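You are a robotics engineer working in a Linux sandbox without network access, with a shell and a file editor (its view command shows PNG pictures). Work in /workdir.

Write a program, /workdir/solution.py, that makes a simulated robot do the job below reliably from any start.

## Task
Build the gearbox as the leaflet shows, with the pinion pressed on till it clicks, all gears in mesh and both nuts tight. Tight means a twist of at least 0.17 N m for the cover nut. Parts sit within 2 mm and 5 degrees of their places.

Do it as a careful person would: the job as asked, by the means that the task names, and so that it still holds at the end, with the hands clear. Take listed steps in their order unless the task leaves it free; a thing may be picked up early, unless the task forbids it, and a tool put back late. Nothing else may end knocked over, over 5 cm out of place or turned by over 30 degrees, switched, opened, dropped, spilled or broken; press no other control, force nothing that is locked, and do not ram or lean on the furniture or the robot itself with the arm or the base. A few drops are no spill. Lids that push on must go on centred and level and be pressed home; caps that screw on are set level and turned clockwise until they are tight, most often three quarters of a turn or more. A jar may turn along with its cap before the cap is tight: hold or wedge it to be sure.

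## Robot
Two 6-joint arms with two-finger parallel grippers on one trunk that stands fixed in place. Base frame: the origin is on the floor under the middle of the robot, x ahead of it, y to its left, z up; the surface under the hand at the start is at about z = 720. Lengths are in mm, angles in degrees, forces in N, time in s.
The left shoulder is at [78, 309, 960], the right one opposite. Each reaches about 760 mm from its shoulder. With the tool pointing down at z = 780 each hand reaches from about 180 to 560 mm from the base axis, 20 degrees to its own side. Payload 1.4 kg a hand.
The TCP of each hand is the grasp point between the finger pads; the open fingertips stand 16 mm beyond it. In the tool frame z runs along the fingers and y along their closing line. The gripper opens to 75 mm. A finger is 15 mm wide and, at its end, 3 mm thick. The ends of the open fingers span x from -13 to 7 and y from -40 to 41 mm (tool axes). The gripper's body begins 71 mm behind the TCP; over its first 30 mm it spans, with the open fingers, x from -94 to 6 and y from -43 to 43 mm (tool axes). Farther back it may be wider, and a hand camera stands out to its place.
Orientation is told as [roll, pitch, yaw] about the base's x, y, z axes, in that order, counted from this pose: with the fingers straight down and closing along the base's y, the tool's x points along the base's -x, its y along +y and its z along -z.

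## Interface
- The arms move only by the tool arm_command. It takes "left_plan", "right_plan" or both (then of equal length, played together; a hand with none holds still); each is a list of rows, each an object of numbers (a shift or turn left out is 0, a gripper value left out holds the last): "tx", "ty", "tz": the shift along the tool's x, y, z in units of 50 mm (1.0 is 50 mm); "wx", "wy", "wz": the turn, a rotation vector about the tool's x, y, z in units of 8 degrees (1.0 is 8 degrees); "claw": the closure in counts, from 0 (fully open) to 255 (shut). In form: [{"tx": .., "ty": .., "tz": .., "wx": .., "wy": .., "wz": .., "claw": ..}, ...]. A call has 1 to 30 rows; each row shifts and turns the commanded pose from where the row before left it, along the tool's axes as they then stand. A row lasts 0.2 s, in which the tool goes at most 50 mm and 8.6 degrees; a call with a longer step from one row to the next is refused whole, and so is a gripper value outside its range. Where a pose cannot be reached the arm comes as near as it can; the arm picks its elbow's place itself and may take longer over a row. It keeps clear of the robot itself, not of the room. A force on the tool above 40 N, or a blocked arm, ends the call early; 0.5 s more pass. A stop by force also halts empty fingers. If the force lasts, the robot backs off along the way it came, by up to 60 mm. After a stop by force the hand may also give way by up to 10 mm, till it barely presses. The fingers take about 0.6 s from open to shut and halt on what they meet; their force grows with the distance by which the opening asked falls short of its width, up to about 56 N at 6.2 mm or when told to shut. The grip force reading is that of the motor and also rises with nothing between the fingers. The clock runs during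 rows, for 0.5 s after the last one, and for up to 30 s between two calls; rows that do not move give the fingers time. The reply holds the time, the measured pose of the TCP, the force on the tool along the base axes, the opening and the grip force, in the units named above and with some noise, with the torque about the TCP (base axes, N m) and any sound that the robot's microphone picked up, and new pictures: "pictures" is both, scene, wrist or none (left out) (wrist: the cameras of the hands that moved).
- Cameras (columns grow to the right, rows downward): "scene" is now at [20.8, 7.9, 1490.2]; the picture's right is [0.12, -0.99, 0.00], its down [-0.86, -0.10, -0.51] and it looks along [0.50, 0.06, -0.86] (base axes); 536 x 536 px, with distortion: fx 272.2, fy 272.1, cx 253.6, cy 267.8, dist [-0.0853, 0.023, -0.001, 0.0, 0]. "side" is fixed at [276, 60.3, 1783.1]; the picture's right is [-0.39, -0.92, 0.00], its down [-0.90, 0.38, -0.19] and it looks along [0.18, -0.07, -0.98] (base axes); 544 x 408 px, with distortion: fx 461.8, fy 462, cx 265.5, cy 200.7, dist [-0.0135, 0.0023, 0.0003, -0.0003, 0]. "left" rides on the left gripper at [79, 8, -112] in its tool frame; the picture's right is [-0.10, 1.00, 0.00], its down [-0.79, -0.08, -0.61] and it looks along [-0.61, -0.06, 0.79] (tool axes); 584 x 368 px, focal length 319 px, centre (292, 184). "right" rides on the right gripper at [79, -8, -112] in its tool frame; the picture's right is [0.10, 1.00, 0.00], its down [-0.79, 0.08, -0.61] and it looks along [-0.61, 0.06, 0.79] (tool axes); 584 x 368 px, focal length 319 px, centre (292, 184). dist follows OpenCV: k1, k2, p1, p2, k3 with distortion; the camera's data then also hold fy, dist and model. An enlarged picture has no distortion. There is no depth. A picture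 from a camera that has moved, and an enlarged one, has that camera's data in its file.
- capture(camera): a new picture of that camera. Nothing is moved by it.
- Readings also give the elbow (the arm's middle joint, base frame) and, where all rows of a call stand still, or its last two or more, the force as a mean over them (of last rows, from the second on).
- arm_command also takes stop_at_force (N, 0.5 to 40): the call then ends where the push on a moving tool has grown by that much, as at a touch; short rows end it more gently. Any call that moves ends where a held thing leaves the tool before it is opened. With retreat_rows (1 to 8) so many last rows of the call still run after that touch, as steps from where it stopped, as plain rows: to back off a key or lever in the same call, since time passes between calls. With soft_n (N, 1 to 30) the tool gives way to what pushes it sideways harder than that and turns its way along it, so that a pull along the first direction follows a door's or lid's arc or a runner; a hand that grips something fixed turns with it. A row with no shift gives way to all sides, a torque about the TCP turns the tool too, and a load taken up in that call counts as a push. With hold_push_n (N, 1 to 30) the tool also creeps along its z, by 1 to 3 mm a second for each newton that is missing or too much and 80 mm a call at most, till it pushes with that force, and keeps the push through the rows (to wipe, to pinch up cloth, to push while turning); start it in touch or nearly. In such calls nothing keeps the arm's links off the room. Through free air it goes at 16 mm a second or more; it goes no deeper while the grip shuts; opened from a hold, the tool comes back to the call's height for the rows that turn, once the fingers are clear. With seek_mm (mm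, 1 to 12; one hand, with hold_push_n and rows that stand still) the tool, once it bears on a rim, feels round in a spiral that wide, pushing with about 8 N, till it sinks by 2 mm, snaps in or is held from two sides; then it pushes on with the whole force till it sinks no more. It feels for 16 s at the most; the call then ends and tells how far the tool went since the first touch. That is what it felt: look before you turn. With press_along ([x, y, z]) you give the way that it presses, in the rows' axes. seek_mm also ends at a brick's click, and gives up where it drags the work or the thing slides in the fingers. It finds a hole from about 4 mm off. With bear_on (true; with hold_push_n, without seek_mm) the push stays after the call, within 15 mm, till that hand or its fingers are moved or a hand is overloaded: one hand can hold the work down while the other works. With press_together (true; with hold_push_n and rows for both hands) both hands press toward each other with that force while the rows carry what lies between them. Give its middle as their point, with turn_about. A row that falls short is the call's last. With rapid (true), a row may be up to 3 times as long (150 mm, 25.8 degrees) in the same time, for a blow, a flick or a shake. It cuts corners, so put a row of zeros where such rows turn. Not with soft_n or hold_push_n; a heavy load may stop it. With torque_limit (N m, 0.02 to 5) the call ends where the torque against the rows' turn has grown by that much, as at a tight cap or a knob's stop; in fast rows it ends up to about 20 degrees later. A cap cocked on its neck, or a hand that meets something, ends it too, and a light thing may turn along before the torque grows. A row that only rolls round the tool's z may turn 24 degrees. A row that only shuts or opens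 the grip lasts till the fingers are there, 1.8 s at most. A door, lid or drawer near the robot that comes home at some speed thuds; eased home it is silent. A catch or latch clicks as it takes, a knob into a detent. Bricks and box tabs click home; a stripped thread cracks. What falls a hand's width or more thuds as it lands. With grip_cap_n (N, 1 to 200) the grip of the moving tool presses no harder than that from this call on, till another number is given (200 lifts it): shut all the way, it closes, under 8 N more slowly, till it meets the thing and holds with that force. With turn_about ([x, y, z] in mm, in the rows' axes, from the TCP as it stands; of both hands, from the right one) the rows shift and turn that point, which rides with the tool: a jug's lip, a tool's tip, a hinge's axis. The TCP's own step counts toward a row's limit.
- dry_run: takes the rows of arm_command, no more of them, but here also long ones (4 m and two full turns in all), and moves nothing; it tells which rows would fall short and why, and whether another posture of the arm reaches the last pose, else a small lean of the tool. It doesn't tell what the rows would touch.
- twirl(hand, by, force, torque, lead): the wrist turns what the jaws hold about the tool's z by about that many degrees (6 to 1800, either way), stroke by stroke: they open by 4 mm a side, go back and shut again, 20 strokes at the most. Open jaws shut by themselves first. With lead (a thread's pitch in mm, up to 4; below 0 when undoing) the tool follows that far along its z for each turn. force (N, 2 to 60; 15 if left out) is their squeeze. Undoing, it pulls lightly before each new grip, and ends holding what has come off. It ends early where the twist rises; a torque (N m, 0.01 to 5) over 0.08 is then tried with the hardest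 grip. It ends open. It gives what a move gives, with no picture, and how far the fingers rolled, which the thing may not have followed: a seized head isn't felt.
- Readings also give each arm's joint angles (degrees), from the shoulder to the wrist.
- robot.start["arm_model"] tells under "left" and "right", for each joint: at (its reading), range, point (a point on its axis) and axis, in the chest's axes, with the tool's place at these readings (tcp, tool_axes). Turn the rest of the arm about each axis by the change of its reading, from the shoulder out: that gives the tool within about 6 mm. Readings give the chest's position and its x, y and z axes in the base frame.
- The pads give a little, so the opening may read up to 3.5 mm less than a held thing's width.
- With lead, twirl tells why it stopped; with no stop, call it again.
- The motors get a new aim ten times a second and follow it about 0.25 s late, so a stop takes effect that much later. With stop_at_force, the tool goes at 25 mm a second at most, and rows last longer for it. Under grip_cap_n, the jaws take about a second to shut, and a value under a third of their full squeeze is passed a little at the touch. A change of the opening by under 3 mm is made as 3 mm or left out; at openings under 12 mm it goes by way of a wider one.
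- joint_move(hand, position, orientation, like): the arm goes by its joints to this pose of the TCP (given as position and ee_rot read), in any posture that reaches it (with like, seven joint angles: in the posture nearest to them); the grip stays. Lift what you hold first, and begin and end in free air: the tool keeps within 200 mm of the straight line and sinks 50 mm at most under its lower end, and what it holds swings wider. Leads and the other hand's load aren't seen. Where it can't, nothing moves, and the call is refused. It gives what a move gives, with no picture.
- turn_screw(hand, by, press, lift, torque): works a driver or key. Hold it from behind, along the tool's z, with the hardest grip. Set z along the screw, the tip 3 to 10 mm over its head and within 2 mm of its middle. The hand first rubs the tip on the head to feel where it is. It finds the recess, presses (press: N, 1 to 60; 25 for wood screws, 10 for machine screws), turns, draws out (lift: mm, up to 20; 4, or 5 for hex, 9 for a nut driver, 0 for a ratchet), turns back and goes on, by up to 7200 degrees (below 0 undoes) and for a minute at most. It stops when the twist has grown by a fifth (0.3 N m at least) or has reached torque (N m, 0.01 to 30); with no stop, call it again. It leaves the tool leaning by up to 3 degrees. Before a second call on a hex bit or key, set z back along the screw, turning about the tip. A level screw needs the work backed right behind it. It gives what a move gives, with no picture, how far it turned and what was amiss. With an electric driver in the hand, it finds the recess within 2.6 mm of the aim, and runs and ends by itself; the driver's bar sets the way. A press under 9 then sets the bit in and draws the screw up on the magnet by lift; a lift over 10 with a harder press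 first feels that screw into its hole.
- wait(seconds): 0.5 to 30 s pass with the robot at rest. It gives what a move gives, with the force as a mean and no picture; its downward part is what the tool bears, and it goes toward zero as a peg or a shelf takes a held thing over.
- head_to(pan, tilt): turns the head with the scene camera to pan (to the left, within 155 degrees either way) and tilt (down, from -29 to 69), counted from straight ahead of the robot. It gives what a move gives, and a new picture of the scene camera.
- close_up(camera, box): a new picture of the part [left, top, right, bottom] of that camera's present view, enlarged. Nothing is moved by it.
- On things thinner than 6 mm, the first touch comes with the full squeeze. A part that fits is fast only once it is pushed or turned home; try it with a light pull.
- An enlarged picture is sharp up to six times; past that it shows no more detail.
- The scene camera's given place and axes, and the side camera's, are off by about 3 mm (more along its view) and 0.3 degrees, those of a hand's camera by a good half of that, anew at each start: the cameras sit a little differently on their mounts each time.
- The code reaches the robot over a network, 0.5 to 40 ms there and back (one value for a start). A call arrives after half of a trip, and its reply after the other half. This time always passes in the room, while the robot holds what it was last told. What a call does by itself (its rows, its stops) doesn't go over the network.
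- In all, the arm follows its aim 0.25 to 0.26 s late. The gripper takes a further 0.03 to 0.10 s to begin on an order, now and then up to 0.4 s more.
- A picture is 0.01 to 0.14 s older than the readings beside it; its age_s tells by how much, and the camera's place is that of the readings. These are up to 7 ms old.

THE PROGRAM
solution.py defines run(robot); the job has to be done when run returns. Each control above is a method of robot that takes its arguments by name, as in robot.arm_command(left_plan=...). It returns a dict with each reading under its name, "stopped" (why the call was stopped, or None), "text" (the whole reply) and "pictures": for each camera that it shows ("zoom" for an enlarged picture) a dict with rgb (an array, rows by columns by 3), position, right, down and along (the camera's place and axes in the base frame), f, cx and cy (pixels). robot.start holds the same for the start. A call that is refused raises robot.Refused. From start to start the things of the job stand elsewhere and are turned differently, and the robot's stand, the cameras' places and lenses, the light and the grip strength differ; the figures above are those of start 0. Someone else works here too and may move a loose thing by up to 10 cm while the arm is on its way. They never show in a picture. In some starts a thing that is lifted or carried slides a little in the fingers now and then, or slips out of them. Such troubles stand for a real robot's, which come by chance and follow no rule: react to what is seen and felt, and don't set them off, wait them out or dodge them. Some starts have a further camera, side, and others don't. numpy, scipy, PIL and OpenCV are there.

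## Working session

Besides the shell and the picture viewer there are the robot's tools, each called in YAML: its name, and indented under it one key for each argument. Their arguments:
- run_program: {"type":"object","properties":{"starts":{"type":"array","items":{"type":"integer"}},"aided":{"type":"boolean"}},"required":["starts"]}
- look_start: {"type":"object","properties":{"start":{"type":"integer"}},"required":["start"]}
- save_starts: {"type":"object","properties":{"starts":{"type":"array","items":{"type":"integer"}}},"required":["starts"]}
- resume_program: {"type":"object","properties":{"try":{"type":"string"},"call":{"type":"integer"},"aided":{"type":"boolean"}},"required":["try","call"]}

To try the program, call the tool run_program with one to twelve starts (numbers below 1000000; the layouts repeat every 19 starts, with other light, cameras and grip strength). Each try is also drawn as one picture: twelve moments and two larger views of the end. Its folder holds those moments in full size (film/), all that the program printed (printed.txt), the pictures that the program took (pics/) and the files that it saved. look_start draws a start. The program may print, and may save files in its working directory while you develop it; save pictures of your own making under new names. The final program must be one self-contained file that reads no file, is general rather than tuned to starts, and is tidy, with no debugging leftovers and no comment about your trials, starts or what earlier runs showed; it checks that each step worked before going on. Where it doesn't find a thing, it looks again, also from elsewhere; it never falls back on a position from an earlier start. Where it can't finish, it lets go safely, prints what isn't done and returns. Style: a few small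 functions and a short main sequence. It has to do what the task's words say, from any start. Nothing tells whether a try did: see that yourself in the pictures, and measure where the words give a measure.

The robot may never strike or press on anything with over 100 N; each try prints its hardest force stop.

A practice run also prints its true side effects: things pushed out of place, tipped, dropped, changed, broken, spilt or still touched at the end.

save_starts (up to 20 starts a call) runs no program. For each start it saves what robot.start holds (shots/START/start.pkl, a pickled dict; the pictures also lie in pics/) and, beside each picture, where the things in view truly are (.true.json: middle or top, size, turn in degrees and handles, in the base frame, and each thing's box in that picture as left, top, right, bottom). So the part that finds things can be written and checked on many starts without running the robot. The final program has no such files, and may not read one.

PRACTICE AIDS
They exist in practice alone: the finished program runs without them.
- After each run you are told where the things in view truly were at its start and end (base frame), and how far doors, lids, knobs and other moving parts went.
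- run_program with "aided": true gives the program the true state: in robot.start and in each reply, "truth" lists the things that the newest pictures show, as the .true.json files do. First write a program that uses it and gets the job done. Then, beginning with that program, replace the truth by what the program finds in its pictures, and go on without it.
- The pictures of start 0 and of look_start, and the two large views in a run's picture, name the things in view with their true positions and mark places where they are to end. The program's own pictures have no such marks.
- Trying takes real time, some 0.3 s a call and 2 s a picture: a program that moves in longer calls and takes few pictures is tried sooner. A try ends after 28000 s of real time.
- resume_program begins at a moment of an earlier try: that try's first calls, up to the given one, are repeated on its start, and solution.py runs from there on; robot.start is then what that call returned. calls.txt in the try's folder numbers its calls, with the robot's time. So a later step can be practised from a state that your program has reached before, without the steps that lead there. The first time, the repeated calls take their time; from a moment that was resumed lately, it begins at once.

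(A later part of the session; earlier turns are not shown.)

```bash
cd /workdir/dev; wc -l src/*.py; cat src/a_geometry.py src/b_vision.py
```

```text
  238 src/a_geometry.py
  169 src/b_vision.py
  263 src/c_arm.py
  446 src/d_bench.py
  292 src/e_steps.py
   66 src/f_main.py
 1474 total
"""Builds the leaflet's gearbox with two soft arms that are guided by their hand cameras.

Poses are 4 x 4 matrices (mm, degrees) in the work frame, which lies on the mat under the middle of the housing.
"""
from collections import namedtuple

import cv2
import numpy as np
from numpy.linalg import inv, norm
from scipy.ndimage import gaussian_filter1d
from scipy.spatial.transform import Rotation


class Setback(Exception):
    """A step did not work and may be tried again."""


# ---------------------------------------------------------------- poses

def frame(origin, axes=np.eye(3)):
    pose = np.eye(4)
    pose[:3, :3], pose[:3, 3] = axes, origin
    return pose


def twist(d):
    """Pose from a shift and a rotation vector."""
    return frame(d[:3], Rotation.from_rotvec(d[3:], degrees=True).as_matrix())


def untwist(pose):
    return np.concatenate([pose[..., :3, 3], Rotation.from_matrix(pose[..., :3, :3]).as_rotvec(degrees=True)], -1)


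def gap(pose, goal):
    """The shift and the turn that lead from a pose to a goal, along the axes in which both are given."""
    return np.concatenate([(goal - pose)[..., :3, 3], untwist(goal @ inv(pose))[..., 3:]], -1)


def upright(x=0, y=0, z=0, yaw=0):
    return twist([x, y, z, 0, 0, yaw])


def raised(pose, height):
    return upright(z=height) @ pose


def turned(pose, point, axis):
    """The pose, turned about a point in the shortest way that lays its z along the axis."""
    way = np.cross(pose[:3, 2], axis)
    return twist([*point, *np.degrees(np.arctan2(norm(way), pose[:3, 2] @ axis)) * unit(way)]) @ frame(-point) @ pose


def yaw_of(pose):
    return np.degrees(np.arctan2(pose[1, 0] - pose[0, 1], pose[0, 0] + pose[1, 1]))


def lean_of(pose):
    return np.degrees(np.arccos(np.clip(pose[..., 2, 2], -1, 1)))


def bearing_of(way):
    return np.degrees(np.arctan2(way[..., 1], way[..., 0]))


def wrap(angle, period=360):
    return (angle + period / 2) % period - period / 2


def apply(pose, points):
    return np.asarray(points, float) @ pose[:3, :3].T + pose[:3, 3]


def unit(v):
    return v / np.maximum(norm(v, axis=-1, keepdims=True), 1e-9)


# ---------------------------------------------------------------- models of the things

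# A tint is the mix of red, green and blue in which a face is brighter than what lies round it.
LIGHT, WARM = np.ones(3) / 3, np.array([1, 0, -1.])
RED, CRIMSON, YELLOW, BLUE = np.array([[1, -.3, -.2], [1, -1.5, 0], [.6, .4, -.7], [-.7, 0, 1]])
STEP, EITHER, RIDGE = range(3)      # kinds of edge: brighter inside, brighter on either side, a thin line
SHANK = 3                           # a rod of which only the flanks show

Solid = namedtuple('Solid', 'x y half_x half_y corner bottom top tint kind teeth', defaults=[STEP, 0])


def rod(radius, bottom, top, tint, x=0, y=0, kind=STEP):
    return Solid(x, y, radius, radius, radius, bottom, top, tint, kind)


def cog(teeth, bottom, top, tint):
    return rod(.75 * teeth + 1.5, bottom, top, tint)._replace(teeth=teeth)


def toothless(solid):
    return rod(solid.corner - 1.5, solid.bottom, solid.top, solid.tint) if solid.teeth else solid


def hole(radius, level, tint, y=0):
    return rod(radius, level, level, -tint, y=y)


def compound(teeth, tint):
    return [cog(teeth, 0, 6, tint), cog(12, 6, 17, tint), hole(3.1, 17, tint)]


class Body:
    """A rigid thing made of upright solids; its pose is None till it has been seen."""

    def __init__(self, name, solids, pose=None, lines=np.zeros((0, 10))):
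        self.name, self.solids, self.pose, self.lines = name, solids, pose, lines
        self.sizes = np.array([s[:7] for s in solids], float)
        self.height = self.sizes[:, 6].max()
        self.radius = self.sizes[:, 2:4].max()
        self.round = self.sizes[0, 2] == self.sizes[0, 3]
        self.centre = np.array([0, 0, self.sizes[0, 5:].mean()])

    @property
    def middle(self):
        return apply(self.pose, self.centre)

    def outside(self, flat):
        """Distance of points (..., solid, 2) from the footprint of each solid."""
        q = np.abs(flat - self.sizes[:, :2]) - self.sizes[:, 2:4] + self.sizes[:, 4:5]
        return norm(np.maximum(q, 0), axis=-1) + np.minimum(q.max(-1), 0) - self.sizes[:, 4]

    def distance(self, points):
        """Distance of work-frame points from each solid and the space under it (..., solid)."""
        local = apply(inv(self.pose), points)[..., None, :]
        aside, above = self.outside(local[..., :2]), local[..., 2] - self.sizes[:, 6]
        return np.where(above > 0, np.hypot(np.maximum(aside, 0), above), np.maximum(aside, above))

    def covers(self, points, eye):
        """Which solid hides which point from the eye (point, solid); all in the body's own frame."""
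        start, ray = points[:, None], (eye - points)[:, None]
        rise = np.where(np.abs(ray[..., 2]) < 1e-6, 1e-6, ray[..., 2])
        ends = (self.sizes[:, 5] + .2 - start[..., 2]) / rise, (self.sizes[:, 6] - .2 - start[..., 2]) / rise
        near, far = np.clip(np.minimum(*ends), 0, 1), np.clip(np.maximum(*ends), 0, 1)
        closest = ((self.sizes[:, :2] - start[..., :2]) * ray[..., :2]).sum(-1) / ((ray[..., :2] ** 2).sum(-1) + 1e-9)
        along = np.stack([near, (near + far) / 2, far, np.clip(closest, near, far)])
        inside = self.outside(start[..., :2] + along[..., None] * ray[..., :2]).min(0) < .4
        return inside & (far > near) & (self.sizes[:, 6] > self.sizes[:, 5])


def strokes(a, b, tint, kind, step):
    """Cuts the segments a-b into marks: rows of point, half length, tint and kind, with the inside on the left."""
    count = np.maximum(1, np.round(norm(b - a, axis=1) / step)).astype(int)
    i = np.repeat(np.arange(len(count)), count)
    share = (np.arange(len(i)) - np.repeat(np.cumsum(count) - count, count) + .5) / count[i]
    span = (b - a)[i]
    return np.c_[a[i] + share[:, None] * span, .4 * span / count[i, None],
                 np.broadcast_to(tint, a.shape)[i], np.broadcast_to(kind, count.shape)[i]]


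def outline(solid):
    """Corners of a solid's footprint, anticlockwise."""
    if solid.teeth:
        radius = np.tile(solid.corner - np.array([3.3, 1.6, .2, .2, 1.6, 3.3]), solid.teeth)
        first = 0 if solid.teeth == 12 else .5          # unturned, a small gear has a tooth on +y and a wheel a gap
        angle = np.repeat((np.arange(solid.teeth) + first) * 2 * np.pi / solid.teeth + np.pi / 2, 6)
        angle += np.tile([-.95, -.9, -.3, .3, .9, .95], solid.teeth) / radius
        return np.c_[radius * np.cos(angle), radius * np.sin(angle)]
    count = 24 if solid.corner > 4 else 16 if solid.corner else 4
    angle = (np.arange(count) + .5) * 2 * np.pi / count
    way = np.c_[np.cos(angle), np.sin(angle)]
    reach = np.array(solid[2:4]) - solid.corner
    return solid[:2] + np.sign(way) * reach + way * solid.corner / np.cos(np.pi / count)


def skin(solid):
    """Points all over a solid."""
    flat = outline(toothless(solid))
    rings = [np.c_[flat * share, np.full(len(flat), z)] for share in np.arange(1, 0, -5 / solid.half_x)
             for z in np.linspace(solid.bottom, solid.top, 2 + int((solid.top - solid.bottom) / 8))]
    return np.vstack([strokes(ring, np.roll(ring, -1, 0), solid.tint, STEP, 6)[:, :3] for ring in rings])


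def moved(pose, marks):
    return np.c_[apply(pose, marks[:, :3]), marks[:, 3:6] @ pose[:3, :3].T, marks[:, 6:]]


def edges(solid, eye, step):
    """Marks along the rims of a solid and down its two flanks, as the eye sees them."""
    if eye[2] < solid.bottom < solid.top:
        flip = twist([2 * solid.x, 0, solid.bottom + solid.top, 0, 180, 0])
        return moved(flip, edges(solid, apply(flip, eye), step))
    flat = outline(solid)
    a, low = (np.c_[flat, np.full(len(flat), z)] for z in (solid.top, solid.bottom))
    b = np.roll(a, -1, 0)
    front = np.cross(eye - a, b - a)[:, 2] > 0
    down, up = front & ~np.roll(front, 1), ~front & np.roll(front, 1)
    flanks = np.r_[a[down], low[up]], np.r_[low[down], a[up]]
    if solid.kind == SHANK:
        return strokes(*flanks, solid.tint, EITHER, step / 3)
    shown = front | (eye[2] > solid.top) | (solid.top == solid.bottom)
    marks = [strokes(a[shown], b[shown], solid.tint, np.where(front[shown] & (solid.top > solid.bottom), EITHER, solid.kind), step)]
    if solid.top - solid.bottom > 3 and not solid.teeth:
        marks.append(strokes(*flanks, solid.tint, solid.kind, step / 2))
        if solid.half_x == solid.half_y == solid.corner and solid.bottom < 5:
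            marks.append(strokes(low[front], np.roll(low, -1, 0)[front], solid.tint, EITHER, step))
    return np.vstack(marks)


def pin(radius, bottom, top, y=0):
    """A steel pin with tapered ends."""
    return [rod(radius * .63, bottom, top, LIGHT, y=y, kind=EITHER), rod(radius, bottom + 3, top - 3, LIGHT, y=y, kind=SHANK)]


SPINDLE, BUSHES, STUDS = 72, (41.6, 9.7, -23.7, -58.6), (97, -99)       # y on the housing
TABLE, DECK, LID, STUD_TOP = -20, 33.8, 80, 88                          # heights over the mat
BUSH_TOPS = 35.6, 42.6, 49.6, 56.6
RACK_HOLES = [(-125, y, 3) for y in (100, 55, 10)]

MAT = Solid(-40, 0, 161, 306, 8, -.3, -.3, -WARM)
HOUSING = [Solid(0, 0, 31, 112, 6, 0, DECK, -LIGHT), rod(13, DECK, 34.3, LIGHT, y=SPINDLE),
           rod(2, 36, 44.5, LIGHT, y=SPINDLE, kind=SHANK),
           *[rod(6.3, DECK, top, WARM, y=y) for y, top in zip(BUSHES, BUSH_TOPS)],
           *[solid for y in STUDS for solid in pin(2.8, DECK - 3, STUD_TOP, y)]]
FIXTURES = [*[Solid(x, 0, 4.8, 80.7, 0, 0, 9.7, WARM) for x in (-36.8, 36.8)],
            *[Solid(0, y, 22.4, 5, 0, 0, 9.7, WARM) for y in (-117.7, 117.7)],
            *[Solid(-135, y, 24, 5, 0, 0, 7, WARM) for y in (-246, -104)],
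            *[rod(2.5, 0, 12, WARM, -45, y) for y in (-262, 262)],
            Solid(-125, 54.8, 13.2, 64.7, 0, 0, 17.5, WARM), Solid(60, -255, 14.7, 14.7, 0, 0, 17.5, WARM)]
GRID = strokes(np.array([[x, -300, .15] for x in np.arange(-190.3, 111, 50)] + [[-190, y, .15] for y in range(-300, 301, 50)]),
               np.array([[x, 300, .15] for x in np.arange(-190.3, 111, 50)] + [[110, y, .15] for y in range(-300, 301, 50)]),
               LIGHT, RIDGE, 10)

PINION = [cog(12, 0, 12, YELLOW), hole(2, 12, YELLOW)]
AXLE = pin(3, 0, 58)
OUTPUT = [cog(34, 16, 22, BLUE), rod(9, 22, 31.3, BLUE), *pin(3, 0, 54)]
PILLAR = [rod(7, 0, 41, LIGHT, kind=EITHER), hole(3.3, 40.2, LIGHT)]
COVER = [Solid(0, 0, 17, 112, 6, 0, 5, LIGHT), *[Solid(x, 0, 1, 75, 0, 5, 10, LIGHT) for x in (-16, 16)],
         rod(8.8, 5, 5, -WARM, y=BUSHES[3]), *[hole(3.4, 5, LIGHT, y) for y in STUDS + BUSHES]]
NUT = [rod(11.5, 2.2, 12, CRIMSON), hole(2.8, 12, LIGHT)]


# ---------------------------------------------------------------- fitting models to pictures

Fit = namedtuple('Fit', 'pose quality spread')


def camera_pose(picture):
    axes = np.array([picture['right'], picture['down'], picture['along']]).T
    return frame(picture['position'], Rotation.from_matrix(axes).as_matrix())


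class Sight:
    """A picture with the pose of its camera and a mask of what the robot's own hand hides."""

    def __init__(self, picture, camera, hand=()):
        self.image, self.camera = picture['rgb'].astype(np.float32), camera
        self.focal, self.centre = picture['f'], np.array([picture['cx'], picture['cy']]) - .5
        self.free = np.zeros(self.image.shape[:2], np.uint8)
        self.free[3:-3, 3:-3] = 1
        for corners in hand:
            hull = cv2.convexHull(np.int32(self.pixels(corners)))
            cv2.fillConvexPoly(self.free, hull, 0)
            cv2.polylines(self.free, [hull], True, 0, 3)

    def pixels(self, points):
        seen = apply(inv(self.camera), points)
        return seen[..., :2] / np.maximum(seen[..., 2:], 1) * self.focal + self.centre

    def sample(self, layer, points):
        column, row = np.moveaxis(np.clip(np.rint(self.pixels(points)), 0, np.array(self.free.shape[::-1]) - 1), -1, 0)
        return layer[row.astype(int), column.astype(int)]

    def shows(self, points, bodies):
        """Which points are in the picture and not behind one of the bodies."""
        shown = self.sample(self.free, points) > 0
        for body in bodies:
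            back = inv(body.pose)
            shown[shown] = ~body.covers(apply(back, points[shown]), apply(back, self.camera[:3, 3])).any(1)
        return shown

    def marks(self, body, others, step=8):
        """The body's marks that can be seen from here, in the work frame."""
        own_eye = apply(inv(body.pose), self.camera[:3, 3])
        groups = [edges(solid, own_eye, step) for solid in body.solids] + [body.lines]
        owner = np.repeat(np.arange(len(groups)), [len(g) for g in groups])
        marks = np.vstack(groups)
        hidden = (body.covers(marks[:, :3], own_eye) & (owner[:, None] != np.arange(len(body.solids)))).any(1)
        marks = moved(body.pose, marks[~hidden])
        return marks[self.shows(marks[:, :3], [other for other in others if other is not body])]

    def profiles(self, marks, pivot, reach):
        """Edge strength across each mark within reach pixels, and how a twist at the pivot shifts the mark."""
        at = self.pixels(marks[:, :3])
        half = self.pixels(marks[:, :3] + marks[:, 3:6]) - at
        normal = unit(half)[:, ::-1] * [-1, 1]
        across = at[:, None] + np.arange(-reach - 2, reach + 3)[:, None] * normal[:, None]
        colour = np.mean([cv2.remap(self.image, np.float32(across + w * half[:, None]), None, cv2.INTER_LINEAR,
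                                    borderMode=cv2.BORDER_REPLICATE) for w in np.linspace(-1, 1, 5)], 0)
        v = gaussian_filter1d(np.einsum('nkc,nc->nk', colour, marks[:, 6:9]), .6, axis=1)
        light = gaussian_filter1d(colour.mean(2), 2, axis=1)[:, 2:-2] + 15
        step = (v[:, 1:-3] - v[:, 3:-1]) / light / .12
        ridge = (2 * v[:, 2:-2] - v[:, :-4] - v[:, 4:] - .5 * np.abs(v[:, :-4] - v[:, 4:])) / light / .04
        strength = np.choose(marks[:, 9:].astype(int), [step, 1.5 * np.abs(step), ridge])
        seen = apply(inv(self.camera), marks[:, :3])
        slope = np.c_[normal, -(normal * seen[:, :2]).sum(1) / seen[:, 2]] * self.focal / seen[:, 2:]
        slope = slope @ (inv(self.camera) @ pivot)[:3, :3]
        return strength, np.c_[slope, np.radians(np.cross(apply(inv(pivot), marks[:, :3]), slope))]

    def fit(self, marks, pivot, doubt, rough=False):
        return fit_views([(self, marks)], pivot, doubt, rough)

    def changes(self, before):
        """Area and line of sight of each patch that looks otherwise than in an earlier picture of the same view."""
        now, then = (np.log(cv2.GaussianBlur(sight.image, (0, 0), 1) + 15) for sight in (self, before))
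        now, near = now - np.median(now - then, (0, 1)), np.ones((3, 3))
        changed = np.uint8(norm(now - np.clip(now, cv2.erode(then, near), cv2.dilate(then, near)), axis=2) > .22)
        stats, middles = cv2.connectedComponentsWithStats(cv2.morphologyEx(changed, cv2.MORPH_CLOSE, np.ones((7, 7))))[2:]
        rays = unit(np.c_[middles - self.centre, np.full(len(middles), self.focal)]) @ self.camera[:3, :3].T
        return [(area, ray) for area, ray in zip(stats[1:, cv2.CC_STAT_AREA], rays[1:]) if area > 50]

    def contrast(self, solids, spots, reach, count):
        """How well the top rims of the solids stand out when they are put at each spot (x, y, z, yaw)."""
        marks = np.vstack([edges(s._replace(bottom=s.top), np.zeros(3), 4 * reach) for s in solids])
        marks = marks[np.random.default_rng(0).permutation(len(marks))[:count]]
        outward = reach * unit(marks[:, [4, 3, 5]] * [1, -1, 0])
        pairs = np.stack([marks[:, :3] - outward, marks[:, :3] + outward])
        scale = self.focal / norm(spots[:, :3].mean(0) - self.camera[:3, 3])
        soft = cv2.GaussianBlur(self.image, (0, 0), max(.5, reach * scale / 2))
        scores = []
        for some in np.array_split(spots, len(spots) // 5000 + 1):
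            flat = (pairs[..., 0] + 1j * pairs[..., 1]) * np.exp(1j * np.radians(some[:, 3]))[:, None, None]
            points = np.stack(np.broadcast_arrays(flat.real, flat.imag, pairs[..., 2]), -1) + some[:, None, None, :3]
            colour = self.sample(soft, points)
            step = ((colour[:, 0] - colour[:, 1]) * marks[:, 6:9]).sum(2) / (colour.mean((1, 3)) + 15)
            scores.append((np.tanh(step / .25) * self.sample(self.free, points[:, 0])).mean(1))
        return np.concatenate(scores)

    def find(self, body, spots, pitch, others, doubt, tries):
        """The best fit of the body near the most promising spots, which lie pitch apart, or near its last pose."""
        flats, toothed = [s for s in body.solids if s.top == s.bottom], [s for s in body.solids if s.teeth]
        score = self.contrast([toothless(body.solids[0])] + flats, spots, max(pitch, 2), 40)
        chosen = [] if body.pose is None else [np.r_[body.pose[:3, 3], yaw_of(body.pose)]]
        for _ in range(tries):
            chosen.append(spots[np.argmax(score)])
            score[(norm(spots[:, :3] - chosen[-1][:3], axis=1) < 3 * pitch) & (np.abs(wrap(spots[:, 3] - chosen[-1][3])) < 20)] = -1
        best, model = Fit(None, 0, None), Body(body.name, body.solids, lines=body.lines)
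        for spot in chosen:
            if toothed:
                near = lattice(spot[:3], 1.5, .75, np.arange(0, 180, 1.5))
                spot = near[np.argmax(self.contrast(toothed, near, .7, 100))]
            model.pose = upright(*spot)
            for rough in (not toothed, False):
                fit = self.fit(self.marks(model, others), model.pose, doubt, rough)
                model.pose = fit.pose @ model.pose
            if fit.quality > best.quality:
                best = fit._replace(pose=model.pose)
        return best


def joint_profiles(views, pivot, reach, motion=np.eye(4)):
    return [np.vstack(all_views) for all_views in zip(*(sight.profiles(moved(motion, marks), pivot, reach) for sight, marks in views))]


def rough_twist(views, pivot, doubt):
    """Evolves a population of twists toward the one that lays most marks on edges."""
    spread = np.median(norm(joint_profiles(views, pivot, 1)[1] * doubt, axis=1))
    reach = int(np.clip(3.5 * spread, 6, 90))
    strength, slope = joint_profiles(views, pivot, reach)
    rng = np.random.default_rng(len(slope))
    crowd = rng.normal(size=(1500, 6)) * doubt
    for generation in range(10):
        soft = gaussian_filter1d(np.clip(strength - .3, 0, 1), max(.8, spread / 4 * .7 ** generation), axis=1)
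        soft = np.sqrt(soft + .02 * soft.max())
        soft[:, [0, -1]] = soft.mean(1, keepdims=True)
        score = soft[np.arange(len(slope)), np.clip(np.rint(crowd @ slope.T).astype(int) + reach, 0, 2 * reach)].sum(1)
        best = crowd[np.argsort(.02 * ((crowd / doubt) ** 2).sum(1) - score / (score.std() + 1e-9))[:40]]
        a, b, c = best[rng.integers(40, size=(3, 500))]
        crowd = np.vstack([best, a + .5 * (b - c)])
    return best[0]


def fit_views(views, pivot, doubt, rough):
    """The motion that lays the marks of each view (sight, marks) on its edges; doubt is its expected size in the pivot's axes."""
    doubt = np.maximum(doubt, 1e-3)
    if min(len(marks) for _, marks in views) < 8:
        return Fit(np.eye(4), 0, doubt)
    total = rough_twist(views, pivot, doubt) if rough else np.zeros(6)
    for reach in (4, 3, 2, 2):
        strength, slope = joint_profiles(views, pivot, reach + 1, pivot @ twist(total) @ inv(pivot))
        rows, steps, inner = np.arange(len(slope)), np.arange(-reach, reach + 1), strength[:, 1:-1]
        peaks = np.clip(inner, 0, 4) * (inner >= strength[:, :-2]) * (inner >= strength[:, 2:])
        i = np.argmax(peaks * np.exp(-.5 * (steps / reach) ** 2), 1)
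        before, peak, after = (strength[rows, i + k] for k in range(3))
        offset = steps[i] + np.clip(.5 * (after - before) / np.maximum(2 * peak - before - after, 1e-6), -.5, .5)
        trust, change = np.clip(peaks[rows, i] - .25, 0, 1), np.zeros(6)
        for scale in (reach / 2, reach / 3, max(reach / 5, .5)):
            weighted = slope.T * 2 * trust / (1 + ((offset - slope @ change) / scale) ** 2) ** 2
            information = weighted @ slope + np.diag(doubt ** -2)
            change = np.linalg.solve(information, weighted @ offset - total / doubt ** 2)
        total = total + change
    quality = np.mean(np.minimum(3 * trust, 1) * np.exp(-(offset - slope @ change) ** 2))
    return Fit(pivot @ twist(total) @ inv(pivot), quality, np.sqrt(np.diag(inv(information))))


def lattice(centre, reach, pitch, yaws=(0,)):
    """Spots (x, y, z, yaw) round a centre."""
    x, y = (c + np.arange(-r, r + 1e-6, pitch) for c, r in zip(centre, np.broadcast_to(reach, 2)))
    return np.stack(np.meshgrid(x, y, centre[2], yaws), -1).reshape(-1, 4)
```

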